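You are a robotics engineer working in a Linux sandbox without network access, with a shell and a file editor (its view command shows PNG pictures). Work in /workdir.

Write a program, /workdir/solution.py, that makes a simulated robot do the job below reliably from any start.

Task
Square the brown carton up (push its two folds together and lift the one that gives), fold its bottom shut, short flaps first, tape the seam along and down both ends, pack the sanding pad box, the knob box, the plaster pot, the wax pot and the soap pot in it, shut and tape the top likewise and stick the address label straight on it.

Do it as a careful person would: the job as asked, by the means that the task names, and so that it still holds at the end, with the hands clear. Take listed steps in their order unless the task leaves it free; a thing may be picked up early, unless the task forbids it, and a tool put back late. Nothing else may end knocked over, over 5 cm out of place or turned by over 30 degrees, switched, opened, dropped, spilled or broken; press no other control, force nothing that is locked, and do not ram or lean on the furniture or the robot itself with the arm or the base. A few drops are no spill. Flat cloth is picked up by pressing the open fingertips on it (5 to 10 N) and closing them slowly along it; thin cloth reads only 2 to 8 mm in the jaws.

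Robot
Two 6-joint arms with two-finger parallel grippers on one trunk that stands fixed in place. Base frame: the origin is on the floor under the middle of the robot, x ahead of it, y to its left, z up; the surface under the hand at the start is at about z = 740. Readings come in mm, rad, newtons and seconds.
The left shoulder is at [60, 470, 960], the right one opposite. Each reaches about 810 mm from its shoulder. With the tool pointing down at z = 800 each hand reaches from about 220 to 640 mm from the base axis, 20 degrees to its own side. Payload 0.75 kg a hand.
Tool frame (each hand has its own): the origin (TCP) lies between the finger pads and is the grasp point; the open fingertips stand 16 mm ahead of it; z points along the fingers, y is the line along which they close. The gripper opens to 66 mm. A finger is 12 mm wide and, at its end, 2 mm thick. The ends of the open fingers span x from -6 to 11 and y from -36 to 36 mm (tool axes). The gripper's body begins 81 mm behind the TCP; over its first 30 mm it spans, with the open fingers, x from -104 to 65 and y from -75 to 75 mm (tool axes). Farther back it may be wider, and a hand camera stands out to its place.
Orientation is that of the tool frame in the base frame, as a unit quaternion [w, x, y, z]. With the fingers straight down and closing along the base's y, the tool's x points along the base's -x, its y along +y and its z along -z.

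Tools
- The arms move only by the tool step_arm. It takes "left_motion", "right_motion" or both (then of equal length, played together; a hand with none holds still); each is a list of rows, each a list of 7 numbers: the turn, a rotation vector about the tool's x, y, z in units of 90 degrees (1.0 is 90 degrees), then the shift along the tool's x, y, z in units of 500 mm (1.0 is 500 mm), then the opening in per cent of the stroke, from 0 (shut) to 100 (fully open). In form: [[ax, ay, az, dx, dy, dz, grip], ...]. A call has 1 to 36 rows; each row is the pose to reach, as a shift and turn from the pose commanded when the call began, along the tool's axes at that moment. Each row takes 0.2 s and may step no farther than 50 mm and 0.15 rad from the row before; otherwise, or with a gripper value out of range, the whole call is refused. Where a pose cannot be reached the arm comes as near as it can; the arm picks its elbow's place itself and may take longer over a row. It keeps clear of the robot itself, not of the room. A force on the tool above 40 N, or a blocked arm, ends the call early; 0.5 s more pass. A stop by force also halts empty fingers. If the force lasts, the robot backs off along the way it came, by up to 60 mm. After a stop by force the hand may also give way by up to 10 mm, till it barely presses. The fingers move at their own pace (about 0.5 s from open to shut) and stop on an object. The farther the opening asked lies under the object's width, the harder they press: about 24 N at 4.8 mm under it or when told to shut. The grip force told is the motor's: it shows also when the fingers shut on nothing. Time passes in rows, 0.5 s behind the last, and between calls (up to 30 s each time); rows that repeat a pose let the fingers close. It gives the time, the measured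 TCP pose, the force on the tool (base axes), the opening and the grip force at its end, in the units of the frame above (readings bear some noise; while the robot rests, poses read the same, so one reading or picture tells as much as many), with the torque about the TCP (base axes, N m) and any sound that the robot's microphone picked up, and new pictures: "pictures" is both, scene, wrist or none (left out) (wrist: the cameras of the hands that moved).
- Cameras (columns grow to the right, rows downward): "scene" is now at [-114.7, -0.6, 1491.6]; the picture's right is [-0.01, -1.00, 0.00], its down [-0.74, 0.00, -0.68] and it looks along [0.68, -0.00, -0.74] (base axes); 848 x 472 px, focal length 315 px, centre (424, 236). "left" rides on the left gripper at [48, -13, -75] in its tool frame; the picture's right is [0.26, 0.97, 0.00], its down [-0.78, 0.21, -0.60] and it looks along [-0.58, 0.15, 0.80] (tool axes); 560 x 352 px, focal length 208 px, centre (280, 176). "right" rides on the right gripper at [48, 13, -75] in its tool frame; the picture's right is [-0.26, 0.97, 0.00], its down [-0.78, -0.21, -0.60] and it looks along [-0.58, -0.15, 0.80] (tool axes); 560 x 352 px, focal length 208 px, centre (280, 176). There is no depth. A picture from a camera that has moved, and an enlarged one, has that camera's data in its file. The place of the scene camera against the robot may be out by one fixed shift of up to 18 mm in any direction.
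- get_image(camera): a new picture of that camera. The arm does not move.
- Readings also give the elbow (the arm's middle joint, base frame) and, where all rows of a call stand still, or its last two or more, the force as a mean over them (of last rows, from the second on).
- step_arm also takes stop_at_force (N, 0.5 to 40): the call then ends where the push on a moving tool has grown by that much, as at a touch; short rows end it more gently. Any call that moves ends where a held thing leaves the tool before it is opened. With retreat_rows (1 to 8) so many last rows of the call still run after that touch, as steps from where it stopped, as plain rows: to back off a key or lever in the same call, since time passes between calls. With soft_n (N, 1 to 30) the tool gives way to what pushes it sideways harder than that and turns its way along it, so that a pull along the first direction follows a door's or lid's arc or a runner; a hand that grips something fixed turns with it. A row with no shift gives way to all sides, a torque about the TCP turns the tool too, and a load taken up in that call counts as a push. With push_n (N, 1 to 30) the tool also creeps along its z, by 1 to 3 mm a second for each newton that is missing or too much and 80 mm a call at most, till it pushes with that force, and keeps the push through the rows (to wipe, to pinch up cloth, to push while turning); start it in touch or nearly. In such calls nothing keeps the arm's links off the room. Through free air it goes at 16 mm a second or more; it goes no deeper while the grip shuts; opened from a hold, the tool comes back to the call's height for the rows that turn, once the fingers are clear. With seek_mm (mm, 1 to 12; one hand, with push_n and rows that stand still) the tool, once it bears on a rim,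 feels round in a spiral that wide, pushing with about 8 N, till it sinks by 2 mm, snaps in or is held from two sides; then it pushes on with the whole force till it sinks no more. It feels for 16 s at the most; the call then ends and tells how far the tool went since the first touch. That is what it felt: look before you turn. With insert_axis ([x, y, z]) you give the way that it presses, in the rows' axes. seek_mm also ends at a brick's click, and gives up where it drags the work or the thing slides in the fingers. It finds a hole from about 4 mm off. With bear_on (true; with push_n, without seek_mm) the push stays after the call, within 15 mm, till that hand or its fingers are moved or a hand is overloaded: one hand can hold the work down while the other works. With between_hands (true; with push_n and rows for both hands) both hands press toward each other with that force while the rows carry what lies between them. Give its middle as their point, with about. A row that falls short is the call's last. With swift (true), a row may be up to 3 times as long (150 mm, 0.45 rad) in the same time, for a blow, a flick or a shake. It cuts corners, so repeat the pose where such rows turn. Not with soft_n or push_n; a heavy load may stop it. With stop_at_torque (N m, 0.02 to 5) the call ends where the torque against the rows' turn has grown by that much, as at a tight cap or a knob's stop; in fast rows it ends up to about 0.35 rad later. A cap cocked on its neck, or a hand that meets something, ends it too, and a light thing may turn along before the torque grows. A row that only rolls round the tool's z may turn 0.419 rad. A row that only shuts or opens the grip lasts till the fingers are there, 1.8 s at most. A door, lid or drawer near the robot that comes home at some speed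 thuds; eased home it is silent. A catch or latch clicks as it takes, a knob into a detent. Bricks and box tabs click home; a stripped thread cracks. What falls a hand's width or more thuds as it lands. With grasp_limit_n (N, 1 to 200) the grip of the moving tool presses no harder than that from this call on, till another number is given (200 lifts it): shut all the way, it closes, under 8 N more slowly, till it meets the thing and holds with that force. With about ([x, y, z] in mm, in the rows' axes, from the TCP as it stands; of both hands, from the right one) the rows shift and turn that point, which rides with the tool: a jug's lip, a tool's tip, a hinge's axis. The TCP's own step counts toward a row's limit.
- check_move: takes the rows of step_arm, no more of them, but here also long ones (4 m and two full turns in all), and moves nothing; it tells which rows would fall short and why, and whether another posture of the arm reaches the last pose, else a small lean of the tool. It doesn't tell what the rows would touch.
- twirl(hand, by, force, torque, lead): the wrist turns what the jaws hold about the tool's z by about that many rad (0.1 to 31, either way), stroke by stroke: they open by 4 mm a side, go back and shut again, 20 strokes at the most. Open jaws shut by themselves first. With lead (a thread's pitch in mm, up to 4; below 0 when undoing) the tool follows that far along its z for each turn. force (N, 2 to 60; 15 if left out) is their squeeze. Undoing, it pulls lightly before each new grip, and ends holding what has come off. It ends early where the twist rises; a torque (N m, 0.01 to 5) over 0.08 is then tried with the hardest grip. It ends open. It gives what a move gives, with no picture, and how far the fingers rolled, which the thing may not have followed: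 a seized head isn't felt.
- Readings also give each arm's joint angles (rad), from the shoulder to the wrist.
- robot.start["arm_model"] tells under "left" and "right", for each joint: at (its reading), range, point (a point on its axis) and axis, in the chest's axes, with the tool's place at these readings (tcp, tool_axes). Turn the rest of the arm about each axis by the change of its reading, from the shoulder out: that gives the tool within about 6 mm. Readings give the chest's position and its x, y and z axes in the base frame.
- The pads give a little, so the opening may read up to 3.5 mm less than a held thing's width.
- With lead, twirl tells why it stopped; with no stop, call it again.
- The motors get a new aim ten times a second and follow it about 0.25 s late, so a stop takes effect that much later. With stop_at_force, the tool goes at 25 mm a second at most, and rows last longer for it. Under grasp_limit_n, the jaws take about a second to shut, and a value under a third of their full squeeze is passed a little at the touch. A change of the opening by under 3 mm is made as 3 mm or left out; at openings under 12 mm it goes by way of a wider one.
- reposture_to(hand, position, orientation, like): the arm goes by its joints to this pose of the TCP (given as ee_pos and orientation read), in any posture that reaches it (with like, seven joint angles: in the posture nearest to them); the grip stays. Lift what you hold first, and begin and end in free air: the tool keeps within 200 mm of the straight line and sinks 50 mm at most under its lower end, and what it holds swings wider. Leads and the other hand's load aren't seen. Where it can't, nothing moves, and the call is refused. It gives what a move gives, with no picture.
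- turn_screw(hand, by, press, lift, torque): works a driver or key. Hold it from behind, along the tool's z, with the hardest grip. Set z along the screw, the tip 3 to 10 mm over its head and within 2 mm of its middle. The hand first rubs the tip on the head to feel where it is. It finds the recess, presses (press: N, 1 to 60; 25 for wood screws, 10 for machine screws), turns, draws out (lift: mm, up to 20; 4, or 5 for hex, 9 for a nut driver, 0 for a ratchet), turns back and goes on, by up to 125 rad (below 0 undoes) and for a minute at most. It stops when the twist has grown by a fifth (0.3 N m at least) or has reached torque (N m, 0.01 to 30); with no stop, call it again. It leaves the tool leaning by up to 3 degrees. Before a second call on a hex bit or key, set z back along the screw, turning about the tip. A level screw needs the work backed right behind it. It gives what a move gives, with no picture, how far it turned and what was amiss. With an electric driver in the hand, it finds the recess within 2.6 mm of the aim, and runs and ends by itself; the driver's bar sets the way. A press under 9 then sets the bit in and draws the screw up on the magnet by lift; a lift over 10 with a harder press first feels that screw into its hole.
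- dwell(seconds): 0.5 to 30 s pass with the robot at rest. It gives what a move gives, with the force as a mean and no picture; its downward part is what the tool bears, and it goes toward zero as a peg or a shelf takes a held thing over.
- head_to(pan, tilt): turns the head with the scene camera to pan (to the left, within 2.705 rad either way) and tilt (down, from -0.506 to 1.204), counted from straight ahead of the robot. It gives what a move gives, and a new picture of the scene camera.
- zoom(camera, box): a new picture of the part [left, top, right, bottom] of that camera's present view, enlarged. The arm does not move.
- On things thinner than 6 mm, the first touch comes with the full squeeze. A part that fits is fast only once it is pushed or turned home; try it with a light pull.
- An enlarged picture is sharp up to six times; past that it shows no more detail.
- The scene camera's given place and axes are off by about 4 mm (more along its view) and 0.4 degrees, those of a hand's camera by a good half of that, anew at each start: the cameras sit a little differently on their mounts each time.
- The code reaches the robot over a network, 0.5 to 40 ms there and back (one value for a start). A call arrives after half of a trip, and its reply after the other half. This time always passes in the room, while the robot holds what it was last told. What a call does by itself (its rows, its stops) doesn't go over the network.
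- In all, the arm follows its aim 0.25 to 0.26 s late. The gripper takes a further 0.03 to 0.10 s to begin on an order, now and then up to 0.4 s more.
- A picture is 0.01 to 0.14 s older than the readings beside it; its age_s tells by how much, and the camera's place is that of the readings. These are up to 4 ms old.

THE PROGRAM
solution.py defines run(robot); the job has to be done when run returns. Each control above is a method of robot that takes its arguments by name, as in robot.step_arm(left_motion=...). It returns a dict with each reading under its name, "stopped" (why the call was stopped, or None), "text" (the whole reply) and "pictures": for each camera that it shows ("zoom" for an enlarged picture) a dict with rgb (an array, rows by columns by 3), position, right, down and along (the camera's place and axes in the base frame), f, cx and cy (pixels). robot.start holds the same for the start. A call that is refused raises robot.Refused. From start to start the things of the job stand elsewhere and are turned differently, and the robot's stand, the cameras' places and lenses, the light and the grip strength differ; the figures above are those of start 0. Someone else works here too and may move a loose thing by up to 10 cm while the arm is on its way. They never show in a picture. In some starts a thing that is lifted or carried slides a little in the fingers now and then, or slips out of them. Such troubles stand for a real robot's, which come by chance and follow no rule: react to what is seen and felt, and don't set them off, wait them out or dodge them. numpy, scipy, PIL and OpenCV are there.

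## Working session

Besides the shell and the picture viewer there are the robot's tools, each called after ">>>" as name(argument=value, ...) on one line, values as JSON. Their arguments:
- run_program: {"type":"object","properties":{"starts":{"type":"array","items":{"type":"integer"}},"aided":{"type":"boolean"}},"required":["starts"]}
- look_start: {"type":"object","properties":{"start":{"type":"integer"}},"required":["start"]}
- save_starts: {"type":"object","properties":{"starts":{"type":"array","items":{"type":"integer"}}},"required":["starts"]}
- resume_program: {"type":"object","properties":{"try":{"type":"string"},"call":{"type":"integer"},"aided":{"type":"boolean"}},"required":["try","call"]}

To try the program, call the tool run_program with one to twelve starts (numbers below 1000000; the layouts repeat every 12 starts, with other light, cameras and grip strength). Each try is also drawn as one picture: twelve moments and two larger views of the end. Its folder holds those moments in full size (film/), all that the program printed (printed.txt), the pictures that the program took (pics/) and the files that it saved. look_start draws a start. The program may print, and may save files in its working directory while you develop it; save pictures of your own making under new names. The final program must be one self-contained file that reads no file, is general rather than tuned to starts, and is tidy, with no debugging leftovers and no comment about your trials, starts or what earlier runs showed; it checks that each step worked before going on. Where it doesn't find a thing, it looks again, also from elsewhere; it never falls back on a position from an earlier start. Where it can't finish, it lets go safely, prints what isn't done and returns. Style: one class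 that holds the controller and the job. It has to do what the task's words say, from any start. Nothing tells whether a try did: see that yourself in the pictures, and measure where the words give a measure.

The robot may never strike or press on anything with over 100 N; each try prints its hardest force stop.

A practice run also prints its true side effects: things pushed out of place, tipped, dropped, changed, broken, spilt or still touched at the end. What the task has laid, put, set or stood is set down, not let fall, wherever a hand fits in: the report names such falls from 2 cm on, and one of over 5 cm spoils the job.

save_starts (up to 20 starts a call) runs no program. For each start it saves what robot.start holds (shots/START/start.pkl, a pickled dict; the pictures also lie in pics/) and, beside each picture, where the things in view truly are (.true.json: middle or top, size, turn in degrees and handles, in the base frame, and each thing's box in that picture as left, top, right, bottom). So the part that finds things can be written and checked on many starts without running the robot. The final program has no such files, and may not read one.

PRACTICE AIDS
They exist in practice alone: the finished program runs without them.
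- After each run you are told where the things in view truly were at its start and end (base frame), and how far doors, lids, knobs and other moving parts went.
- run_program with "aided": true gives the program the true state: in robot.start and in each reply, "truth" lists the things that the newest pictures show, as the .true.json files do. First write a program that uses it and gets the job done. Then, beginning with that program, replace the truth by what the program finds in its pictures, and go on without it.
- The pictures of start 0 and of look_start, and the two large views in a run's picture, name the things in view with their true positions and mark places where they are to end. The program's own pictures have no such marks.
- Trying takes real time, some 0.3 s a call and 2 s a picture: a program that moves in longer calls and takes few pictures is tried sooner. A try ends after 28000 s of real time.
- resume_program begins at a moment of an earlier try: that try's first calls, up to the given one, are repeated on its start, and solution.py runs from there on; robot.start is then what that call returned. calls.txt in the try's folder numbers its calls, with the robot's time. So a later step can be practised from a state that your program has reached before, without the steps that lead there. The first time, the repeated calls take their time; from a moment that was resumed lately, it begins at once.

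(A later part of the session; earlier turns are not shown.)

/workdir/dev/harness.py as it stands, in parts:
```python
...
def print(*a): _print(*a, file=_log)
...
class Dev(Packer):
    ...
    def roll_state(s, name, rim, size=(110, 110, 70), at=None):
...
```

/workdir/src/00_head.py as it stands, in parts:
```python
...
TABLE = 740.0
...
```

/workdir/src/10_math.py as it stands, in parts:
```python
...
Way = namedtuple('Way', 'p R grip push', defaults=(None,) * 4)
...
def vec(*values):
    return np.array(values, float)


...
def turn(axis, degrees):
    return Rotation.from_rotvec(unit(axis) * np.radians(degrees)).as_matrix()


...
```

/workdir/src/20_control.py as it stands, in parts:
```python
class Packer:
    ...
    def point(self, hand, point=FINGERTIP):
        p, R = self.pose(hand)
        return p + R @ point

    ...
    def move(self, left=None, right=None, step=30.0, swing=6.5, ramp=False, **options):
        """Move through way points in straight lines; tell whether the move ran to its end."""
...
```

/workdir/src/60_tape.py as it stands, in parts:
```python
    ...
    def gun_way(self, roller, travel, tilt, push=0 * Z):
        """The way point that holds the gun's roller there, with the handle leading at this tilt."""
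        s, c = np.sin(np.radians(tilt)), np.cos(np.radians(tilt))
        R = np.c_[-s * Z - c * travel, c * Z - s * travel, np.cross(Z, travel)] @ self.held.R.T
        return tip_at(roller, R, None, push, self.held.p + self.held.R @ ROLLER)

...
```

```bash
cd /workdir; cat src/40_find.py src/50_square.py src/55_fold.py src/60_tape.py src/90_run.py
```

```text
    # ---------------------------------------------------------------- finding things

    @staticmethod
    def edge_field(view, faint=0.03):
        """For each pixel the doubled direction of its edge, of length near one where the edge is clear."""
        image = cv2.GaussianBlur(np.log(view.rgb.astype(np.float32) + 30), (0, 0), 1)
        gx, gy = (cv2.Sobel(image, cv2.CV_32F, *order) / 8 for order in ((1, 0), (0, 1)))
        xx, yy, xy = (gx * gx).mean(-1), (gy * gy).mean(-1), (gx * gy).mean(-1)
        return np.stack([yy - xx, -2 * xy], -1) / (xx + yy + faint ** 2)[..., None]

    @staticmethod
    def edge_scores(view, field, lines):
        """How well each line (guesses by lines by two ends) runs along an edge: about 0 to 1."""
        ends = project(view, lines)
        start, run = ends[:, :, 0], ends[:, :, 1] - ends[:, :, 0]
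        pixels = start[:, :, None] + run[:, :, None] * np.linspace(0.06, 0.94, 10)[:, None]
        values = sample(field, pixels.reshape(len(lines), -1, 2)).reshape(pixels.shape).mean(2)
        doubled = 2 * np.arctan2(run[..., 1], run[..., 0])
        return values[..., 0] * np.cos(doubled) + values[..., 1] * np.sin(doubled)

    def fit_lines(self, view, lines, guess, reach, yaw_reach, faint=0.03):
        """The place and yaw near a guess at which a model's lines run along edges, and their scores."""
        field, size = self.edge_field(view, faint), np.ptp(lines[..., :2].reshape(-1, 2), axis=0).max()
        pixel = np.linalg.norm(guess.p - view.origin) / view.f
        best, spans = vec(*guess.p[:2], azimuth_of(guess.R[:, 0])), vec(reach, reach, yaw_reach)
        for step in (6.0, 2.0, 0.7):
            steps = vec(step, step, np.degrees(2 * step / size))
            grids = [b + np.arange(-(r // s), r // s + 1) * s for b, r, s in zip(best, spans, steps)]
            places = np.array(list(product(grids[0], grids[1], [guess.p[2]])))
            blurred = cv2.GaussianBlur(field, (0, 0), max(0.5 * step / pixel, 0.8))
            scores = np.array([self.edge_scores(view, blurred, lines @ turn(Z, yaw).T + places[:, None, None]).mean(1)
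                               for yaw in grids[2]])
            i, j = np.unravel_index(scores.argmax(), scores.shape)
            best, spans = vec(*places[j, :2], grids[2][i]), 1.7 * steps
        pose = Way(vec(*best[:2], guess.p[2]), turn(Z, best[2]))
        return pose, self.edge_scores(view, blurred, (lines @ pose.R.T + pose.p)[None])[0]

    def find_flat(self, view):
        """The flat carton: the middle of its lowest long wall, with x towards the right fold."""
        lines = []
        for w in (-1, 1):
            short = [(-117.5, 55 * w, 7.5), (-117.5, 131 * w, 7.5), (47.5, 131 * w, 13.5), (47.5, 55 * w, 13.5)]
            long = [(52.5, 55 * w, 13.5), (52.5, 135 * w, 13.5), (287.5, 135 * w, 13.5), (287.5, 55 * w, 13.5)]
            lines += [*zip(short, short[1:]), *zip(long, long[1:])]
        middle = vec(85, 0, 0)
        pose, scores = self.fit_lines(view, np.array(lines) - middle, Way(vec(440, 0, TABLE), turn(Z, -90)), 150, 35)
        return Way(pose.p - pose.R @ middle, pose.R) if scores.mean() > 0.4 else None

    # ---------------------------------------------------------------- squaring up

    def square_up(self, flat):
        """Push the folds together, lift the right one, and bend the walls over until they stay square."""
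        u = flat.R[:, 0]
        fold, azimuth = flat.p + flat.R @ vec(-120, -33, 0), azimuth_of(u)
        table = dict.fromkeys(HANDS, 0.0)

        def poke(hand, along, height, lean=15, grip=100.0, push=0 * Z):
            s = SIDE[hand]
            R = frame(heading(azimuth + 90 - 90 * s, 90 - lean), y=-u)
            return tip_at(fold + along * u + (height + table[hand]) * Z, R, grip, push, vec(2, 0.33 * s * grip, 16))

        def opened(angle, force, lean=43, grip=0.0):
            c, s = np.cos(np.radians(angle)), np.sin(np.radians(angle))
            slid = np.clip(175 - (62 * c / s if 170 * s > 62 else 170 * c), 2, 75)
            return dict(left=poke('left', slid - 2 * s, 4 - min(angle / 3, 5), lean, grip, force * u),
                        right=poke('right', slid + 240 + 170 * c, 3 + 170 * s,
                                   push=-force * unit((240 + 170 * c) * u + 170 * s * Z)))

        paths = {hand: [poke(hand, along, height) for height in (130, 14)] for hand, along in zip(HANDS, (-9, 419))}
        self.enter(**paths)
        self.move(**paths)
        self.settle(*HANDS)
        for hand in HANDS:
            if not self.touch(hand, -30 * Z):
                raise Trouble('the table was not felt beside the carton')
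            table[hand] = self.point(hand, vec(2, 33 * SIDE[hand], 16))[2] - TABLE
        self.move(poke('left', -9, 4), poke('right', 419, 8.5))
        self.settle(*HANDS, within=0.8)
        self.move(poke('left', 0, 3.5), poke('right', 410, 8.5), step=3)
        for force in (4, 10):
            self.move(Way(push=force * u), Way(push=-force * u))
        self.rep(f'squeezed {table}')
        for stage in ((7, 10, 15, 100), (12, 10, 22, 100), (20, 8, 30, 100), (28, 6, 38, 100), (35, 4, 43, 100)):
            self.move(**opened(*stage), step=8)
            self.rep(stage)
        self.move(**opened(35, 4), ramp=True)
        for stage in ((50, 2), (70, 1), (90, 0), (100, 0)):
            self.move(**opened(*stage), step=8)
            self.rep(stage)
        self.state('100')
        self.move(right=Way(push=-4 * Z))
        self.move(Way(self.arms['left'].way.p - 25 * u + 8 * Z), opened(110, 0)['right']._replace(push=-4 * Z), step=6)
        self.shift(left=-30 * u + 120 * Z)
        self.shift(left=-60 * u + 60 * Z)
        self.move(right=[opened(angle, 0)['right']._replace(push=-4 * Z) for angle in (120, 130, 136)], step=8)
        self.state('136')
        self.wait(25)
        self.move(right=[opened(angle, 0)['right'] for angle in (125, 110, 95, 80)], step=10)
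        self.shift(right=90 * u + 80 * Z)


    # ---------------------------------------------------------------- turning the carton over

    @staticmethod
    def per_hand(stages):
        """A list of way points for both hands, as one path for each hand."""
        return {hand: [stage[hand] for stage in stages] for hand in stages[0]}

    def stand_up(self, sleeve):
        """Take the lying sleeve by its short bottom flaps, stand it bottom up and turn it to the work place."""
        def holds(centre, height, azimuth, roll, depth=28, grip=0.0, dips=(20, 20)):
            R = turn(Z, azimuth) @ turn(X, -roll)
            return {hand: tip_at(vec(*centre, TABLE + height) + R @ vec(-SIDE[hand] * 121.75, depth - 131, 0),
                                 R @ frame(heading(90, dip), x=-Z), grip) for hand, dip in zip(HANDS, dips)}

        start, azimuth, middle = sleeve.p[:2], azimuth_of(sleeve.R[:, 0]), vec(385, -15)
        approach = [holds(start, height, azimuth, 0, depth, 80, (dip, dip))
                    for height, depth, dip in ((210, -25, 30), (132, -16, 26), (122, 20, 22), (88.5, 28, 20))]
        rolling = [holds(start + f * (middle - start), 88.5 * np.cos(f * np.pi / 2) + 135 * np.sin(f * np.pi / 2)
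                         + 36 * np.sqrt(f * (1 - f)), azimuth + f * wrap(-90 - azimuth), 90 * f)
                   for f in np.linspace(0, 1, 7)]
        turning = [holds(middle + f * (WORK_PLACE - middle), height, -90 + f * (WORK_AZIMUTH + 90), 90, dips=(10, -25))
                   for f, height in ((0, 135), (0, 147), (0.33, 147), (0.67, 147), (1, 147), (1, 134))]
        self.enter(**self.per_hand(approach + rolling + turning), grip=80)
        self.move(**approach[1])
        self.settle(*HANDS, within=2.5)
        self.move(**self.per_hand(approach[2:]), step=15)
        self.move(**rolling[0])
        self.move(**self.per_hand(rolling[1:-1]), step=20, swing=5)
        self.move(**rolling[-1], step=8, swing=3)
        self.move(Way(grip=45.0), Way(grip=45.0))
        self.move(**{hand: way._replace(grip=45.0) for hand, way in turning[0].items()})
        self.move(**turning[0])
        self.rep('regripped'); self.state('regripped', 'r0')
        self.move(**self.per_hand(turning[1:-1]), step=20, swing=5)
        self.move(**turning[-1], step=5)
        self.rep('down'); self.state('down', 'r1')
        self.move(Way(grip=60.0), Way(grip=60.0))
        self.move(**holds(WORK_PLACE, 134, WORK_AZIMUTH, 90, -40, 60, (10, -25)), step=20)

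    # ---------------------------------------------------------------- folding the flaps

    @staticmethod
    def fork(rim, hand, tip, roll, gap, dip=36, finger=-1, push=(0, 0, 0), splay=0, flap=-1):
        """The open fingers astride the near (-1) or far (1) long flap, pointing in from the hand's own end.

        tip is where the inner (-1) or outer (1) finger ends: so far in from the end, in from the hinge of the
        long flap and above it; push is along the same axes. A roll lifts the outer finger over the inner one.
        """
        axes, sense = np.c_[SIDE[hand] * rim.R[:, 0], -flap * rim.R[:, 1], Z], SIDE[hand] * flap
        R = frame(heading(azimuth_of(axes[:, 0]) + SIDE[hand] * splay, dip), x=-Z) @ turn(Z, sense * roll)
        return tip_at(rim.p + axes @ (tip - vec(120, 85, 0)), R, gap / 0.66, axes @ push,
                      vec(2, sense * finger * gap / 2, 16))

    def fold_flaps(self, rim):
        """Fold the short flaps and hold them down until a long one lies on them; the left hand ends holding all."""
        def both(*arguments, **options):
            return {hand: self.fork(rim, hand, *arguments, **options) for hand in HANDS}

        def short(angle, radius, roll, force=0.0):
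            c, s = np.cos(np.radians(angle)), np.sin(np.radians(angle))
            return both((radius * s - 7 * c, 44, radius * c + 9 * s - 4), roll, 66, push=(force * c, 0, -force * s),
                        splay=np.interp(angle, [-15, 60], [8, 0]))

        def far_long(angle, roll, force, gap=66, radius=64):
            c, s = np.cos(np.radians(angle)), np.sin(np.radians(angle))
            return self.fork(rim, 'left', (65, radius * s - 4 * c, radius * c + 6 * s), roll, gap, 42, 1,
                             (0, force * c, -force * s), flap=1)

        S = lambda tag: (self.rep(tag), self.state(tag, 'f' + tag, rim.p, (360, 360, 260)), DRY or self.tpose())
        shorts = [short(-8, 135, 5), short(-15, 50, 10), short(0, 48, 10), short(30, 45, 15, 2), short(60, 40, 20, 4),
                  short(85, 36, 25, 6), both((31, 44, -3), 30, 66, push=(0, 0, -14))]
        near_long = [self.fork(rim, 'right', (31, 44, -3), roll, gap, push=(0, 0, -14))
                     for roll, gap in ((50, 66), (65, 66), (80, 66), (92, 66), (92, 50))]
        leave = [both((31, 50, 8), 25, 66), both((-25, 56, 40), 20, 66), both((-30, 75, 120), 0, 66)]
        self.enter(**self.per_hand(shorts + leave[:2]), grip=100.0)
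        self.move(**shorts[1])
        self.settle(*HANDS, within=2.5)
        self.move(**self.per_hand(shorts[2:]), step=10)
        S('1')
        self.move(right=near_long[:2], swing=4, ramp=True)
        S('2')
        self.move(right=near_long[2:4], swing=4, ramp=True)
        S('3')
        self.move(right=near_long[4:], swing=4, ramp=True)
        S('4'); self.save('near')
        self.move(left=self.per_hand(leave)['left'][:2], step=12)
        self.move(left=[leave[2]['left'], far_long(-10, -20, 0, radius=120), far_long(-18, -20, 0)])
        S('5')
        self.move(left=[far_long(0, -25, 0), far_long(20, -25, 1), far_long(45, -25, 3), far_long(60, -20, 4)], step=10)
        S('6')
        self.move(left=far_long(60, 0, 6), swing=4)
        S('7')
        self.move(right=[self.fork(rim, "right", tip, 92, 62, splay=splay) for tip, splay in (((29, 46, 3), 0), ((-18, 46, 28), 3), ((-40, 10, 50), 15))], step=12)
        S('8')
        self.move(left=self.fork(rim, 'left', (60, 85, 3), 0, 56, 42, 0, (0, 0, -12)), step=8, ramp=True)
        S('9')

    # ---------------------------------------------------------------- taping

    @staticmethod
    def over_handle(gun, height, grip=None, back=0.0):
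        """The right hand over the lying gun's handle, with its large camera towards the handle's end."""
        return Way(gun.p + gun.R @ (HANDLE + vec(back, 0, height)), frame(-Z, x=gun.R[:, 0]), grip)

    def take_gun(self, gun):
        """Lift the gun by its handle; its head sinks until the handle rests against the gripper."""
        path = [self.over_handle(gun, height, 70.0) for height in (230, 55, -6)]
        self.enter(right=path, grip=70.0)
        self.move(right=path[1])
        self.settle('right')
        self.move(right=path[2], step=12)
        self.settle('right')
        self.move(right=Way(grip=0.0))
        self.rep('gripped', ['right'])
        for back, height in ((15, 60), (45, 120), (75, 165), (75, 200), (75, 260)):
            self.move(right=self.over_handle(gun, height, back=back), step=12)
            self.gun_state(f'g{height}')

    def gun_way(self, roller, travel, tilt, push=0 * Z):
        """The way point that holds the gun's roller there, with the handle leading at this tilt."""
        s, c = np.sin(np.radians(tilt)), np.cos(np.radians(tilt))
        R = np.c_[-s * Z - c * travel, c * Z - s * travel, np.cross(Z, travel)] @ self.held.R.T
        return tip_at(roller, R, None, push, self.held.p + self.held.R @ ROLLER)

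    def put_gun_back(self, gun):
        """Set the gun's head on the table and lower the handle until the gun lies where it lay."""
        arm = self.arms['right']
        path = [self.over_handle(gun, height, back=back) for back, height in ((80, 260), (80, 165), (80, 135))]
        self.enter(right=path)
        self.move(right=path[1], step=20)
        self.settle('right', within=3)
        self.move(right=path[2], step=8)
        arm.weight, arm.contact, self.held = 0.0, np.zeros(3), None
        self.move(right=[self.over_handle(gun, height, back=back) for back, height in ((41, 92), (14, 46), (2, 8))], step=10)
        self.settle('right', within=3)
        self.gun_state('p0')
        self.move(right=self.over_handle(gun, -4), step=4)
        self.gun_state('p1')
        self.move(right=Way(grip=70.0))
        self.gun_state('p2')
        self.move(right=self.over_handle(gun, 150), step=20)

def run(robot):
    Packer(robot).work()
```

```bash
cd /workdir; cat dev/harness.py dev/dry.py dev/geo.py dev/off.py dev/mk.sh dev/e1.py; ls dev runs | head -120
```

```text
# ======================= dev harness =======================
import json, pickle, time, os
from PIL import Image
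np.set_printoptions(precision=1, suppress=True, linewidth=200)
_log = open('log.txt', 'w', buffering=1)
_print = print; DRY = False; OBST = {}
def print(*a): _print(*a, file=_log)
class _P(pickle.Pickler):
    def persistent_id(s, o): return (type(o).__name__, tuple(o)) if isinstance(o, tuple) and hasattr(o, '_fields') else None
class _U(pickle.Unpickler):
    def persistent_load(s, i): return globals()[i[0]](*i[1])
class Dev(Packer):
    def __init__(s, robot, load=None):
        s.n = 0; s.truth = {}; s.t0 = time.time()
        Packer.__init__(s, robot); s.note(robot.start)
        if load: s.__dict__.update(_U(open('/workdir/runs/' + load + '.pkl', 'rb')).load())
        for a in s.arms.values(): a.__dict__.setdefault('weight', 0.0); a.__dict__.setdefault('contact', np.zeros(3))
    def note(s, o):
        for t in o.get('truth') or []: s.truth[t['name']] = t
    def call(s, control, **k):
        o = Packer.call(s, control, **k); s.n += 1; s.note(o)

        if o.get('stopped'): print(f'   [{s.n}] STOPPED', o['stopped'][:200])
        elif control == 'step_arm':
            for l in o['text'].split('\n'):
                if l.strip() and not l.startswith(('t:', 'left_', 'right_', 'chest', 'head', 'left joints', 'right joints')): print(f'   [{s.n}] !!', l[:200])
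        return o
    def save(s, name):
        with open(name + '.pkl', 'wb') as f: _P(f).dump({k: v for k, v in s.__dict__.items() if k not in ('robot', 'reading', 't0', 'dbg')})
        print('saved', name, 'at call', s.n, 't', s.reading['t'], 'wall', round(time.time() - s.t0))
    def keep(s, view, name):
        Image.fromarray(view.rgb).save(name + '.png'); pickle.dump((tuple(view._replace(rgb=None)), s.truth), open(name + '.view', 'wb')); return view
    def rep(s, tag='', hs=HANDS):
        t = f'[{s.n}] {tag}'
        for h in hs:
            p, R = s.pose(h); w = s.arms[h].way
            t += f' | {h[0]} tip{s.point(h)} e{p - w.p} {np.degrees(np.linalg.norm(rotvec(R @ w.R.T))):.1f}d F{vec(*s.reading[h + "_ft_force"]).round()} w{s.width(h)}'
        print(t.replace('  ', ' ').replace('  ', ' '))
    def state(s, tag='', name=None, centre=(430, 0, 850), size=(330, 480, 250)):
        s.truth = {k: v for k, v in s.truth.items() if 'carton' not in k}
        v = s.look_at(vec(*centre), size)
        if name: s.keep(v, name)
        t = s.truth; x = tag + ' '; c = t.get('brown carton')
        if c: x += f"carton {c['centre']} yaw {c['yaw']} tilt {c['tilt']} "
        x += ' '.join(''.join(w[0] for w in k.split()[2:4]) + ':' + str(round(v['now'])) for k, v in sorted(t.items()) if 'now' in v)
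        print('    ', x); return v
    def tpose(s):
        t = s.truth; l, r = t.get('brown carton left wall'), t.get('brown carton right wall')
        l, r = vec(*l['centre']), vec(*r['centre']); m = (l + r) / 2 + vec(1.5, -2.3, 0); m[2] = TABLE
        print('       pose', m, round(azimuth_of(r - l), 1)); return Way(m, turn(Z, azimuth_of(r - l)))
    def gun_state(s, name, size=400):
        s.rep(name, ['right'])
        if DRY: return
        p, R = s.pose('right'); s.truth.pop('red tape gun', None)
        s.keep(s.look_at(p + R @ vec(30, 0, 30), (size * .7, size, size * .7)), name); t = s.truth.get('red tape gun')
        if t:
            c, h = vec(*t['centre']) + vec(1.5, -2.3, 0), vec(*t['handles'][0]) + vec(1.5, -2.3, 0)
            print('      gun', t['centre'], t['yaw'], t['tilt'], t['handles'], t['size'], 'in tool', (c - p) @ R, (h - p) @ R)
    def roll_state(s, name, rim, size=(110, 110, 70), at=None):
        if DRY: return
        p, R = s.pose('right'); s.truth.pop('red tape gun', None); r = p + R @ s.arms['right'].contact
        s.keep(s.look_at(r + 15 * rim.R[:, 0] if at is None else at, size), name); t = s.truth.get('red tape gun')
        x = f"[{s.n}] {name} roller {(r - rim.p) @ rim.R} F{(vec(*s.reading['right_ft_force']) @ rim.R).round()} w{s.width('right')}"
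        if t:
            c, h = vec(*t['centre']) + vec(1.5, -2.3, 0), vec(*t['handles'][0]) + vec(1.5, -2.3, 0)
            x += f" low {t['foot_top_z'][0]} tilt {t['tilt']} in tool {(c - p) @ R} {(h - p) @ R}"
        c = s.truth['brown carton']; x += f" C{c['centre']} {c['yaw']} {c['tilt']} " + ' '.join(str(s.truth.get(f'brown carton {k} bottom flap', {}).get('now')) for k in ('front', 'back'))
        print(x)
"""kinematic dry run of solution.py (dev build): python dev/dry.py"""
import os, sys, builtins, traceback
os.chdir('/workdir/tmp'); G={'__name__':'sol'}
src=open('/workdir/solution.py').read().replace("def print(*a): _print(*a, file=_log)","")
exec(compile(src,'solution.py','exec'),G); globals().update({k:v for k,v in G.items() if not k.startswith('__')})
def hull(h,q,grip):
    """spheres (centre, radius) of the hand and forearm"""
    p,R=forward(h,q); g=grip*.33; S=[]
    for s in (-1,1):
        for z,r in ((14,3),(0,7),(-20,12),(-45,20)): S.append((vec(2,s*(g+r),z),r))
        for y in (20,55): S.append((vec(0,s*y,-88),21))
    S+=[(vec(55,-13*SIDE[h],-78),13),(vec(35,-8*SIDE[h],-95),10),(vec(-82,0,-110),32),(vec(-40,0,-125),22),(vec(0,0,-130),28),(vec(0,0,-165),32),(vec(0,0,-200),36)]
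    held=getattr(F.b,'held',None)
    if h=='right' and held is not None:
        S+=[(held.p+held.R@vec(38+28*np.cos(a),9.5+28*np.sin(a),0),27) for a in np.arange(6)*1.047]+[(held.p+held.R@vec(141.5,-50.5,c),12) for c in (-16,0,16)]+[(held.p+held.R@vec(a,b,0),14) for a,b in ((-140,-18.5),(-110,-18.5),(100,-25))]
    C=[p+R@c for c,r in S]; r=[r for c,r in S]
    W=p-R[:,2]*199.7; E=SHOULDER*vec(1,SIDE[h],1)+about(2,-SIDE[h]*q[0])@about(1,q[1])@UPPER_ARM
    for f in (.15,.3,.45,.6,.8,1): C.append(W+f*(E-W)); r.append(32)
    return np.array(C),np.array(r,float)
F=SimpleNamespace(b=None)
class Fake:
    def __init__(s):
        s.q={h:PARKED.copy() for h in HANDS}; s.g={h:100. for h in HANDS}; s.t=0; s.n=0; s.start=s.reply(); s.obst=None; s.b=None
    def reply(s,stopped=None):
        o=dict(t=round(s.t,1),stopped=stopped,text='')
        for h in HANDS:
            p,R=forward(h,s.q[h]); x,y,z,w=Rotation.from_matrix(R).as_quat()
            o.update({h+'_ee_pos':p,h+'_orientation':[w,x,y,z],h+'_joint angles':np.insert(s.q[h],2,0),h+'_grip_width':s.g[h]*.66,h+'_ft_force':[0,0,0],h+'_gripper_force':0})
        return o
    def dwell(s,seconds): s.t+=seconds; return s.reply()
    def step_arm(s,**k):
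        s.n+=1; rows={h:k[h+'_motion'] for h in HANDS if h+'_motion' in k}; P0={h:forward(h,s.q[h]) for h in rows}; bad={}
        def flag(key,v): bad[key]=min(bad.get(key,1e9),v)
        N=len(next(iter(rows.values()))); prev=dict(P0)
        for i in range(N):
            for h in rows:
                r=np.array(rows[h][i]); p,R=P0[h][0]+P0[h][1]@r[3:6]*500,P0[h][1]@from_rotvec(r[:3]*np.pi/2)
                if np.linalg.norm(p-prev[h][0])>50 or np.linalg.norm(rotvec(R.T@prev[h][1]))>.15: flag(h+' ROWSTEP',-np.linalg.norm(p-prev[h][0]))
                prev[h]=p,R; q=inverse(h,p,R)
                if abs(q-s.q[h]).max()>.4: flag(h+' jump',-abs(q-s.q[h]).max())
                s.q[h]=q; s.g[h]=r[6]
                m=np.minimum(q-JOINT_MIN,JOINT_MAX-q)
                if m.min()<.05: flag(h+f' limit{m.argmin()+1}',m.min())
                sp=np.linalg.norm(p-R[:,2]*199.7-SHOULDER*vec(1,SIDE[h],1))
            H={h:hull(h,s.q[h],s.g[h]) for h in HANDS}
            d=(np.linalg.norm(H['left'][0][:,None]-H['right'][0][None],axis=2)-H['left'][1][:,None]-H['right'][1][None]).min()
            if d<15: flag('HANDS',d)
            for h in rows:
                C,r=H[h]; d=(np.linalg.norm(np.maximum(C[:,[0,2]]-(190,833),0),axis=1)-r).min()
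                if d<22: flag(h+' deck',d)
                d=(C[:,2]-r)[C[:,0]>240].min(initial=999)-740
                if d<-1: flag(h+' table',d)
                swinging=any(f.name=='swing_to' for f in traceback.extract_stack())
                for name,(c,az,size,always) in G['OBST'].items():
                    if not (swinging or always): continue
                    L=(C-vec(*c,TABLE+size[2]/2))@turn(Z,az)
                    d=(np.linalg.norm(np.maximum(abs(L)-vec(*size)/2,0),axis=1)-r).min()
                    if d<(20 if swinging else 5): flag(h+' '+name,d)
        s.t+=N*.2+.5
        if bad:
            fr=[f for f in traceback.extract_stack() if f.filename=='solution.py' and f.name not in ('call','move','shift','touch','swing_to','enter','park','settle')][-1]
            print(f'  dry[{s.n}] {fr.name}:{fr.lineno}',{k:round(float(v),2) for k,v in bad.items()})
        return s.reply('touch' if 'stop_at_force' in k else None)
def fmt(q): return np.degrees(q).round().astype(int).tolist()
F=Fake(); init=Dev.__init__
def dinit(s,robot,load=None):
    init(s,robot,load); F.b=s
    if load:
        for h in HANDS: F.q[h]=s.arms[h].q.copy(); F.g[h]=s.arms[h].grip; s.arms[h].offset=np.zeros(6); s.arms[h].bias=np.zeros(6)
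        s.reading=F.reply()
        for h in HANDS: s.arms[h].command=s.read_pose(h)
Dev.__init__=dinit; G['DRY']=True; G['DEAD_BAND']=0*DEAD_BAND
for n in ('state','rep','save','keep','look_at','look_from','calibrate','settle'): setattr(Dev,n,lambda *a,**k:None)
en=Packer.enter
def enter(s,left=None,right=None,grip=None):
    for h,path in zip(HANDS,(left,right)):
        if path is not None and ease(h,path)<0:
            sys.path.insert(0,'/workdir/dev'); from off import follow
            print('  no posture',h,follow(h,path))
    return en(s,left,right,grip)
Packer.enter=enter
try: G['run'](F); print('dry ok t',round(F.t),'calls',F.n,{h:fmt(F.q[h]) for h in HANDS})
except Trouble as e:
    import traceback; print('dry TROUBLE',e,[(f.name,f.lineno) for f in traceback.extract_tb(e.__traceback__)][1:])
from off import *
def hand_points(gap):
    """surface points in tool axes: dict part -> Nx3"""
    out={}
    for name,s in (('outer',1),('inner',-1)):
        P=[]
        for d in np.arange(0,87,2.):
            hw=6+.33*min(d,68); y0=gap/2+.14*d; y1=gap/2+2+.36*min(d,75)
            P+=[(2+x,s*y,16-d) for x in np.linspace(-hw,hw,7) for y in (y0,y1)]
        out[name]=np.array(P)
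    def box(x,y,z): return np.array([(a,b,c) for a in np.linspace(*x,6) for b in np.linspace(*y,max(3,int((y[1]-y[0])/6))) for c in np.linspace(*z,5)])
    out['rail']=box((-22,22),(-75,75),(-100,-70)); out['stick']=box((40,65),(-25,25),(-88,-66)); out['d405']=box((-110,-50),(-24,24),(-135,-87)); out['wrist']=box((-30,30),(-30,30),(-200,-100))
    return out
def analyse(way,org,E,S):
    B=np.c_[E,S,Z]; txt=''
    for name,Pn in hand_points(way.grip*.66).items():
        Q=(Pn@way.R.T+way.p-org)@B; e,s,z=Q.T
        for lab,ss in (('L',s),('L2',170-s)):
            r=np.hypot(ss,z); m=(e>-2)&(e<242)&(r<86)&(z>0)
            if m.any():
                ph=np.degrees(np.arctan2(ss,z))[m]; th=ph+np.degrees(np.arcsin(np.clip(3.5/r[m],0,1)))
                if name=='inner' and lab=='L': txt+=f' in<={ph.min():.0f}(r{r[m][ph.argmin()]:.0f})'
                elif lab=='L': txt+=f' {name}>={th.max():.0f}(r{r[m][th.argmax()]:.0f},e{e[m][th.argmax()]:.0f})'+(f'[min {ph.min():.0f}]' if name!='outer' else '')
                else: txt+=f' [2:{name} {ph.min():.0f}..{th.max():.0f}]'
        r=np.hypot(e,z+3.75); m=(s>2)&(s<168)&(r<85)&((z>-3)|(e>0))
        if m.any():
            ps=np.degrees(np.arctan2(e,z+3.75)+np.arcsin(np.clip(3.5/r,0,1)))[m]
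            if ps.max()>-10: txt+=f' {name}:S>={ps.max():.0f}(r{r[m][ps.argmax()]:.0f})'
        m=((abs(e+2)<3)&(s>-4)&(s<174))|((abs(s+2)<3)&(e>-4))
        if m.any() and z[m].min()<8: txt+=f' {name}:rim{z[m].min():.0f}'
    return txt
def fork(carton,rim,hand,tip,roll,gap,dip,finger=-1,splay=0):
    E,S=SIDE[hand]*carton.R[:,0],-SIDE[hand]*carton.R[:,1]
    org=carton.p+rim*Z-120*E-85*S
    R=frame(heading(azimuth_of(E)+splay,dip),x=-Z)@turn(Z,roll*RS)
    return tip_at(org+np.c_[E,S,Z]@tip,R,gap/.66,point=vec(2,finger*gap/2,16)),org,E,S
RS=1
if __name__=='__main__':
    for az,c in ((-40,(400,-45)),):
        carton=Way(vec(*c,TABLE),turn(Z,az))
        w,*_=fork(carton,186,'right',(0,0,0),30,66,35); print('y',w.R[:,1])
        K=[((-30,45,60),0,66,35),((-6,45,52),0,66,35),((22,45,44),10,66,35),((40,44,24),20,66,35),((46,44,-4),35,66,35),((46,44,-6),50,54,35),((46,44,-6),70,42,35),((46,44,-6),90,34,35),
           ((46,52,-6),35,66,35),((46,52,-6),90,36,35),((46,52,-6),90,36,28),((40,52,-6),90,36,32)]
        for k in K:
            w,*g=fork(carton,186,'right',*k); print(k,analyse(w,*g),'\n     ',follow('right',[w]))
# offline use: from off import *
import glob, os, sys, pickle, json
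os.chdir('/workdir')
exec(''.join(open(f).read() for f in sorted(glob.glob('src/[0-8]*.py'))))
from PIL import Image
np.set_printoptions(precision=1, suppress=True, linewidth=200)
P = Packer.__new__(Packer)
def loadview(f):
    v, truth = pickle.load(open(f + '.view', 'rb')); return View(np.array(Image.open(f + '.png').convert('RGB')), *v[1:]), truth
def draw(view, lines, im=None, col=(0, 255, 0)):
    im = view.rgb.copy() if im is None else im
    for a, b in project(view, lines): cv2.line(im, tuple(((a - .5) * 16).astype(int)), tuple(((b - .5) * 16).astype(int)), col, 1, cv2.LINE_AA, 4)
    return im
def fmt(q): return (np.degrees(q)).round().astype(int).tolist()
def follow(h, path):
    span=max(np.linalg.norm(w.p-w.R[:,2]*199.7-SHOULDER*vec(1,SIDE[h],1)) for w in path)
    try: return f'ease {ease(h,path):.2f} span {span:.0f} '+' '.join(str(fmt(inverse(h,w.p,w.R))).replace(' ','') for w in (path if len(path)<4 else [path[0],path[len(path)//2],path[-1]]))
    except Trouble: return f'UNREACH span {span:.0f}'
#!/bin/bash
# mk.sh [exp files] -> dev build; no args -> final build
cd /workdir
if [ $# -eq 0 ]; then cat src/[0-9]*.py > solution.py; else cat src/[0-8]*.py dev/harness.py "$@" > solution.py; fi
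python -m py_compile solution.py
def run(robot):
    b=Dev(robot,'041_start6/cut'); OBST['carton']=((390,-54),-35.6,(247,177,186),0)
    rim=Way(vec(390.5,-57.3,TABLE+188),turn(Z,-35.6)); u,w=rim.R[:,0],rim.R[:,1]
    W=lambda e,z,tilt,fu=0,fz=0: b.gun_way(rim.p+e*u+z*Z+0*w,-u,tilt,fu*u+fz*Z)
    b.move(left=Way(b.arms['left'].way.p+40*Z+30*w,push=0*Z),right=W(-200,50,85))
    b.shift(left=vec(-20,150,60)); b.park('left')
    b.move(right=W(150,50,85))
    gun=Way(vec(455.5,-302.3,769),turn(Z,0.9))
    b.put_gun_back(gun); b.park('right')
    if not DRY: b.keep(b.look_at(rim.p-60*u-40*Z,(260,260,160)),'p3'); b.gun_state('p4')
    b.save('back')
    R=frame(heading(95,50),x=-Z); b.enter(right=[Way(rim.p+200*u-50*w+0*Z,R)],grip=100.)
    if not DRY: b.keep(b.look_from('right'),'p5')
dev:
cal.py
cal2.py
cal3.py
dry.py
e1.py
geo.py
harness.py
lib.py
mk.sh
mont.py
off.py
rect.py
st.py
t.py
t2.py
t3.py
t4.py
t5.py

runs:
002_start5
003_start5
004_start5
005_start6
006_start6
007_start6
008_start6
009_start6
010_start6
011_start6
012_start6
013_start6
014_start6
015_start6
016_start6
017_start6
018_start6
019_start6
020_start6
021_start6
022_start6
023_start6
024_start0
024_start4
024_start6
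024_start7
025_start4
026_start6
027_start6
028_start6
029_start6
030_start6
031_start6
032_start6
033_start6
034_start6
035_start6
036_start6
037_start6
038_start6
039_start6
040_start6
041_start6
042_start6
```

```bash
cd /workdir; for r in 039 040 041; do echo == $r; cat runs/${r}_start6/log.txt | cut -c1-260; ls runs/${r}_start6; done; cat dev/mont.py
```

```text
== 039
   [139] !! heard: rip
   [140] !! heard: rip
[141] t0 roller [127.9  -5.5   5.1] F[ 4. 10.  1.] w21.8 low 918.0 tilt 88 in tool [ 45.9 -17.3  30.5] [-16.4   3.6 -37.5] C[335.0, -120.0, 876.0] -36.0 90 89.8 90.3
[143] t1 roller [122.4  -6.5   9.7] F[2. 4. 4.] w21.8 low 922.0 tilt 88 in tool [ 45.8 -17.3  29.9] [-16.7   2.6 -38.6] C[335.0, -120.0, 876.0] -36.0 90 89.8 90.3
[145] t2 roller [103.6  -3.9  11. ] F[ 2. -6. -2.] w21.8 low 923.0 tilt 89 in tool [ 45.9 -17.1  30.3] [-16.5   3.3 -38.3] C[335.0, -120.0, 876.0] -36.0 90 90.0 90.3
[147] t3 roller [94.2 -4.2 10.9] F[ 2. -6. -2.] w21.8 low 923.0 tilt 89 in tool [ 46.4 -17.1  29.9] [-16.7   2.5 -38.5] C[335.0, -120.0, 876.0] -36.0 90 90.0 90.3
   [148] !! heard: rip
[149] t4 roller [82.7 -4.7 10.8] F[ 3. -7. -2.] w21.8 low 923.0 tilt 89 in tool [ 46.5 -17.2  30. ] [-16.4   2.8 -38.5] C[335.0, -120.0, 876.0] -36.0 90 90.0 90.3
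[151] t5 roller [73.7 -4.4 10.9] F[ 2. -6. -1.] w21.8 low 923.0 tilt 89 in tool [ 46.7 -17.   29.5] [-16.2   2.4 -39. ] C[335.0, -120.0, 876.0] -36.0 90 90.0 90.3
   [152] !! heard: rip
[153] t6 roller [64.1 -4.4 10.9] F[ 2. -6. -2.] w21.8 low 923.0 tilt 89 in tool [ 46.2 -16.8  29.7] [-16.8   2.6 -38.8] C[335.0, -120.0, 876.0] -36.0 90 90.0 90.3
   [154] !! heard: rip
[155] t7 roller [52.2 -4.2 11.1] F[ 2. -6. -2.] w21.8 low 923.0 tilt 89 in tool [ 47.1 -17.2  29.7] [-15.9   2.5 -38.8] C[335.0, -120.0, 876.0] -36.0 90 90.0 90.3
saved half at call 155 t 231.9 wall 77
calls.txt
film
film.png
half.pkl
log.txt
pics
printed.txt
solution.py
t0.png
t0.view
t1.png
t1.view
t2.png
t2.view
t3.png
t3.view
t4.png
t4.view
t5.png
t5.view
t6.png
t6.view
t7.png
t7.view
== 040
[157] t0 roller [52.3 -4.4 11.1] F[ 2. -6. -2.] w21.8 low 923.0 tilt 89 in tool [ 46.3 -16.7  30.1] [-16.5   2.9 -38.6] C[335.0, -120.0, 876.0] -36.0 90 90.0 90.3
[160] t1 roller [51.3 -3.3 11. ] F[ 1. -5. -4.] w21.8 low 923.0 tilt 89 in tool [ 47.  -16.5  29.2] [-15.9   3.4 -39.2] C[335.0, -122.0, 876.0] -36.0 90 90.0 90.2
   [161] !! heard: rip, rip
[162] t2 roller [-29.5  -1.6  10.9] F[ 4. -7. -1.] w21.8 low 923.0 tilt 89 in tool [ 47.1 -17.1  28.8] [-15.7   2.9 -39.7] C[334.0, -123.0, 876.0] -36.0 90 90.0 90.2
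   [163] !! heard: rip, rip
[164] t3 roller [-109.8   -0.5   10.7] F[ 6. -8. -1.] w21.8 low 923.0 tilt 89 in tool [ 47.9 -16.9  28.8] [-14.9   3.7 -40.4] C[334.0, -123.0, 876.0] -36.0 90 90.0 90.2
saved edge at call 164 t 246.5 wall 46
[166] t4 roller [-99.2  11.8  12.6] F[-9.  9.  2.] w21.8 low 924.0 tilt 91 in tool [ 48.1 -16.6  28.1] [-15.1   2.  -40.5] C[334.0, -123.0, 876.0] -36.0 90 90.0 90.2
   [167] !! heard: rip, rip
[168] t5 roller [-94.1  22.5  -5.8] F[-2.  1.  9.] w23.4 low 923.0 tilt 88 in tool [ 46.4 -22.4  23.7] [-18.4   7.4 -39.9] C[334.0, -123.0, 876.0] -36.0 90 90.0 90.2
[170] t6 roller [-96.   26.2  -2.4] F[-4.  4. 12.] w23.7 low 923.0 tilt 88 in tool [ 45.6 -23.2  24.2] [-19.    8.5 -38.1] C[334.0, -123.0, 876.0] -36.0 90 90.0 90.2
[172] t7 roller [-102.7   31.7    2.9] F[-0.  3. 18.] w24.3 low 923.0 tilt 87 in tool [ 45.4 -25.6  23.6] [-19.5   8.4 -36.7] C[334.0, -123.0, 876.0] -36.0 90 90.0 90.3
[174] t8 roller [-129.7   37.    -0.6] F[-0.  6. 24.] w27.5 low 922.0 tilt 83 in tool [ 42.6 -30.2  20.9] [-21.4  10.3 -36.4] C[333.0, -124.0, 876.0] -36.0 90 90.0 90.3
saved cut at call 174 t 258.1 wall 78
calls.txt
cut.pkl
edge.pkl
film
film.png
log.txt
pics
printed.txt
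solution.py
t0.png
t0.view
t1.png
t1.view
t2.png
t2.view
t3.png
t3.view
t4.png
t4.view
t5.png
t5.view
t6.png
t6.view
t7.png
t7.view
t8.png
t8.view
== 041
   [158] !! heard: rip, rip, rip, rip
[159] t3 roller [-110.8   -3.5   10.2] F[ 6. -9. -2.] w21.8 low 923.0 tilt 89 in tool [ 47.7 -17.2  28.6] [-15.    3.1 -39.8] C[334.0, -123.0, 876.0] -36.0 90 90.0 90.2
[161] t4 roller [-135.7    2.6   -6.2] F[-9.  8. -1.] w21.8 low 904.0 tilt 90 in tool [ 48.7 -15.7  29.1] [-14.2   1.4 -40.4] C[334.0, -123.0, 876.0] -36.0 90 90.0 90.2
[164] t5 roller [-126.8    8.   -41.2] F[-5.  1. -1.] w21.8 low 864.0 tilt 91 in tool [ 50.2 -13.6  27.2] [-16.8   0.4 -39.1] C[335.0, -124.0, 876.0] -36.0 90 90.0 90.2
saved wall at call 164 t 250.1 wall 50
   [165] !! heard: snap
[166] t6 roller [-130.1    6.8  -47.3] F[-9.  9. -3.] w22.1 low 860.0 tilt 90 in tool [ 50.8 -12.9  27.4] [-16.4   0.4 -38.5] C[335.0, -124.0, 876.0] -36.0 90 90.0 90.2
[168] t7 roller [-145.5    6.9  -44.7] F[-8.  8.  2.] w22.1 low 867.0 tilt 89 in tool [ 51.  -12.9  27.8] [-16.1   0.3 -37.5] C[335.0, -124.0, 876.0] -36.0 90 90.0 90.2
[170] t8 roller [-172.8    3.4  -58.1] F[-6.  7.  3.] w22.1 low 855.0 tilt 89 in tool [ 51.9 -12.8  27.7] [-16.1   0.1 -37.4] C[335.0, -124.0, 876.0] -36.0 90 90.0 90.1
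[172] t9 roller [-190.6   -0.3  -67.2] F[ 5. -7. -6.] w21.8 low 845.0 tilt 88 in tool [ 51.1 -13.6  28.8] [-15.6   1.  -38.3] C[335.0, -124.0, 876.0] -36.0 90 90.0 90.1
[174] t10 roller [-213.1    0.8  -26.6] F[ 5. -7. -7.] w21.8 low 886.0 tilt 89 in tool [ 51.1 -13.2  28.3] [-14.7   0.1 -37.9] C[335.0, -124.0, 876.0] -36.0 90 90.0 90.1
saved cut at call 174 t 259.8 wall 79
calls.txt
cut.pkl
film
film.png
log.txt
pics
printed.txt
solution.py
t10.png
t10.view
t3.png
t3.view
t4.png
t4.view
t5.png
t5.view
t6.png
t6.view
t7.png
t7.view
t8.png
t8.view
t9.png
t9.view
wall.pkl
import sys
from PIL import Image, ImageDraw
# mont.py out cols width files...
out,cols,w=sys.argv[1],int(sys.argv[2]),int(sys.argv[3]); ims=[Image.open(f).convert('RGB') for f in sys.argv[4:]]
ims=[i.resize((w,int(i.height*w/i.width)),Image.LANCZOS) for i in ims]; h=max(i.height for i in ims)
W=Image.new('RGB',(w*cols,h*((len(ims)+cols-1)//cols)))
for k,i in enumerate(ims):
    ImageDraw.Draw(i).text((3,3),sys.argv[4+k].split('/')[-1],fill=(0,255,255)); W.paste(i,((k%cols)*w,(k//cols)*h))
W.save(out)
```

```bash
cd /workdir; r=runs/041_start6; python dev/mont.py tmp/m.png 3 600 $r/t3.png $r/t4.png $r/t5.png $r/t6.png $r/t7.png runs/042_start6/p3.png; cat $r/solution.py | tail -22
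```

```text
        x = f"[{s.n}] {name} roller {(r - rim.p) @ rim.R} F{(vec(*s.reading['right_ft_force']) @ rim.R).round()} w{s.width('right')}"
        if t:
            c, h = vec(*t['centre']) + vec(1.5, -2.3, 0), vec(*t['handles'][0]) + vec(1.5, -2.3, 0)
            x += f" low {t['foot_top_z'][0]} tilt {t['tilt']} in tool {(c - p) @ R} {(h - p) @ R}"
        c = s.truth['brown carton']; x += f" C{c['centre']} {c['yaw']} {c['tilt']} " + ' '.join(str(s.truth.get(f'brown carton {k} bottom flap', {}).get('now')) for k in ('front', 'back'))
        print(x)
def run(robot):
    b=Dev(robot,'039_start6/half'); OBST['carton']=((390,-54),-35.6,(247,177,186),0)
    rim=Way(vec(390.5,-54.3,TABLE+188),turn(Z,-35.6)); u,w=rim.R[:,0],rim.R[:,1]
    W=lambda e,z,tilt,fu=0,fz=0: b.gun_way(rim.p+e*u+z*Z+0*w,-u,tilt,fu*u+fz*Z)
    big=dict(size=(330,330,160),at=rim.p); end=dict(size=(160,160,160),at=rim.p-125*u-20*Z)
    L=lambda e,s,z,az,f=0: tip_at(rim.p+e*u+s*w+z*Z,frame(heading(az,45),x=-Z),0.,-f*Z)
    b.move(left=[b.fork(rim,'left',(42,85,18),0,56,42,0),b.fork(rim,'left',(20,100,40),0,0,42,0),L(-60,90,40,-80),L(-10,66,25,-90)],step=15)
    b.move(left=L(-10,62,0,-90,9),step=6)
    b.move(right=[W(-30,12,55,0,-7),W(-110,12,48,0,-7)],step=8); b.roll_state('t3',rim,**end)
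    b.move(right=[W(-123.5,12,45,0,-6),W(-134,8.5,45,0,-4),W(-138,0,45,0,-2),W(-137,-10,45,0,-1)],step=4); b.roll_state('t4',rim,**end)
    b.move(right=W(-135.5,-12,45,2.5)); b.move(right=W(-135.5,-55,45,2.5),step=4); b.roll_state('t5',rim,**end); b.save('wall')
    b.move(right=W(-137,-55,60,1.5),swing=3); b.roll_state('t6',rim,**end)
    b.move(right=W(-143,-58,75,1),swing=3); b.roll_state('t7',rim,**end)
    b.move(right=W(-165,-70,80),step=5); b.roll_state('t8',rim,**end)
    b.move(right=W(-195,-70,80),step=5); b.roll_state('t9',rim,**end)
    b.move(right=W(-215,-30,80),step=5); b.roll_state('t10',rim,**end); b.save('cut')
```

View /workdir/tmp/m.png

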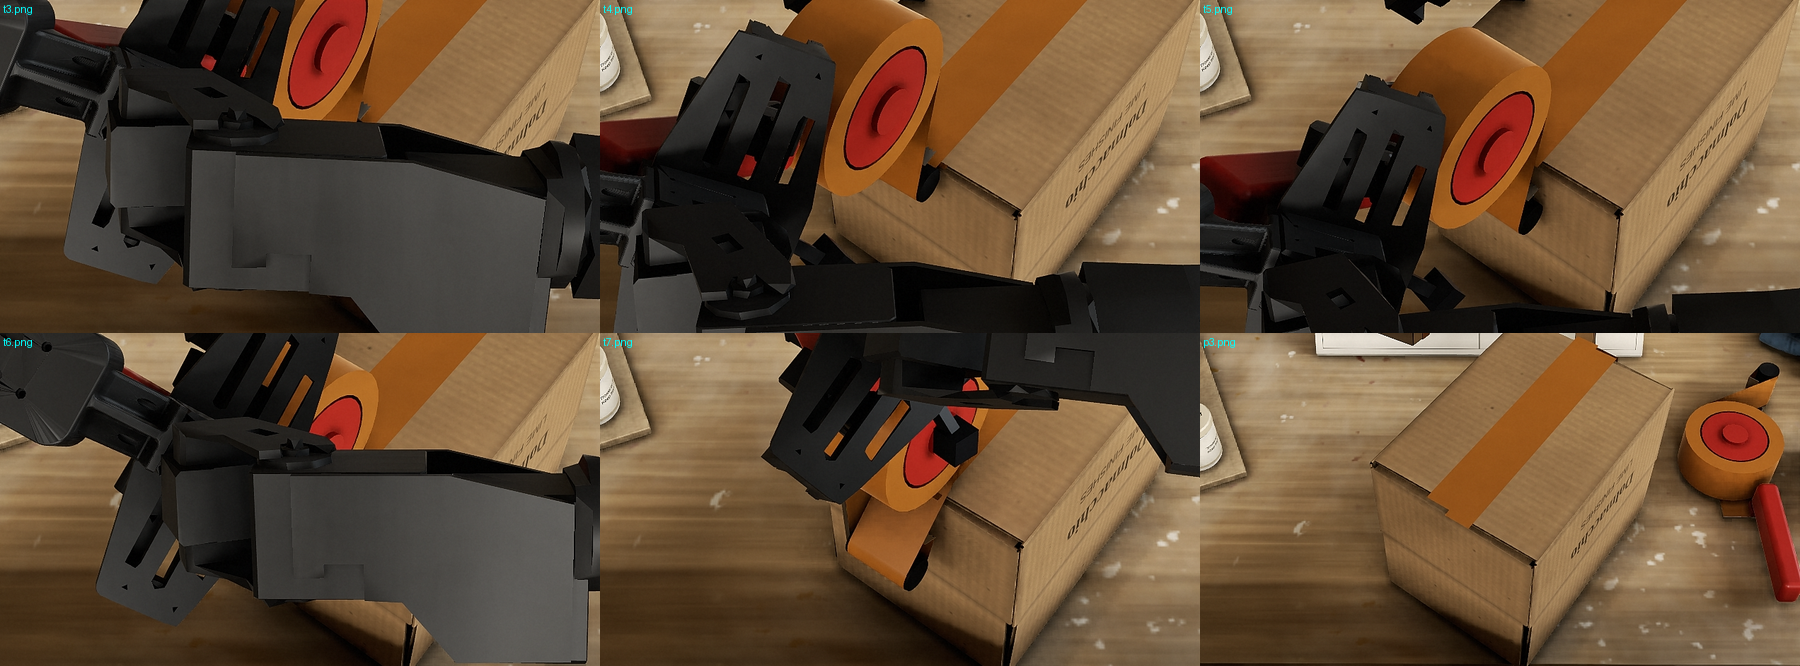

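```bash
cd /workdir; cat > dev/e1.py <<'E'
def run(robot):
    b=Dev(robot,'041_start6/wall'); OBST['carton']=((390,-54),-35.6,(247,177,186),0)
    rim=Way(vec(390.5,-54.3,TABLE+188),turn(Z,-35.6)); u,w=rim.R[:,0],rim.R[:,1]
    end=dict(size=(160,160,160),at=rim.p-125*u-20*Z); fix=np.zeros(3)
    def W(e,z,tilt,fu=0,fz=0,n=''):
        goal=vec(e,0,z)
        b.move(right=b.gun_way(rim.p+rim.R@(goal+fix),-u,tilt,fu*u+fz*Z),step=4)
        r=(b.point('right',b.arms['right'].contact)-rim.p)@rim.R
        fix[1:]+=0.7*(goal-r)[1:]
        print(b.n,goal,tilt,fu,'roller',r,'fix',fix,'F',(vec(*b.reading['right_ft_force'])@rim.R).round(),'M',(vec(*b.reading['right_moment'])@rim.R*100).round())
        if n: b.roll_state(n,rim,**end)
    fix[2]=-10
    W(-135.5,-45,40,3.5); W(-135.5,-45,40,5,n='t0')
    W(-135.5,-32,40,5); W(-135.5,-20,40,5); W(-135.5,-12,40,5,n='t1')
    W(-135.5,-25,40,5); W(-135.5,-40,40,5); W(-135.5,-52,40,5,n='t2')
    W(-135.5,-52,50,4); W(-135.5,-52,58,3,n='t3')
    fix[:]=0; b.move(right=b.gun_way(rim.p-175*u-50*Z,-u,65),step=8); b.move(right=b.gun_way(rim.p-215*u+10*Z,-u,80),step=8); b.roll_state('t4',rim,**end)
E
dev/mk.sh dev/e1.py; python dev/dry.py 2>&1 | tail -20
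```

```text
Traceback (most recent call last):
  File "/workdir/dev/dry.py", line 82, in <module>
    try: G['run'](F); print('dry ok t',round(F.t),'calls',F.n,{h:fmt(F.q[h]) for h in HANDS})
         ~~~~~~~~^^^
  File "solution.py", line 789, in run
    W(-135.5,-45,40,3.5); W(-135.5,-45,40,5,n='t0')
    ~^^^^^^^^^^^^^^^^^^^
  File "solution.py", line 786, in W
    print(b.n,goal,tilt,fu,'roller',r,'fix',fix,'F',(vec(*b.reading['right_ft_force'])@rim.R).round(),'M',(vec(*b.reading['right_moment'])@rim.R*100).round())
                                                                                                                ~~~~~~~~~^^^^^^^^^^^^^^^^
KeyError: 'right_moment'
```

```bash
cd /workdir; sed -i "s/h+'_gripper_force':0}/h+'_gripper_force':0,h+'_moment':[0,0,0]}/" dev/dry.py; python dev/dry.py 2>&1 | grep -v roller | tail -20
```

```text
dry ok t 18 calls 12 {'left': [41, 29, 82, 47, 46, -76], 'right': [82, 22, 54, -28, 69, 26]}
```

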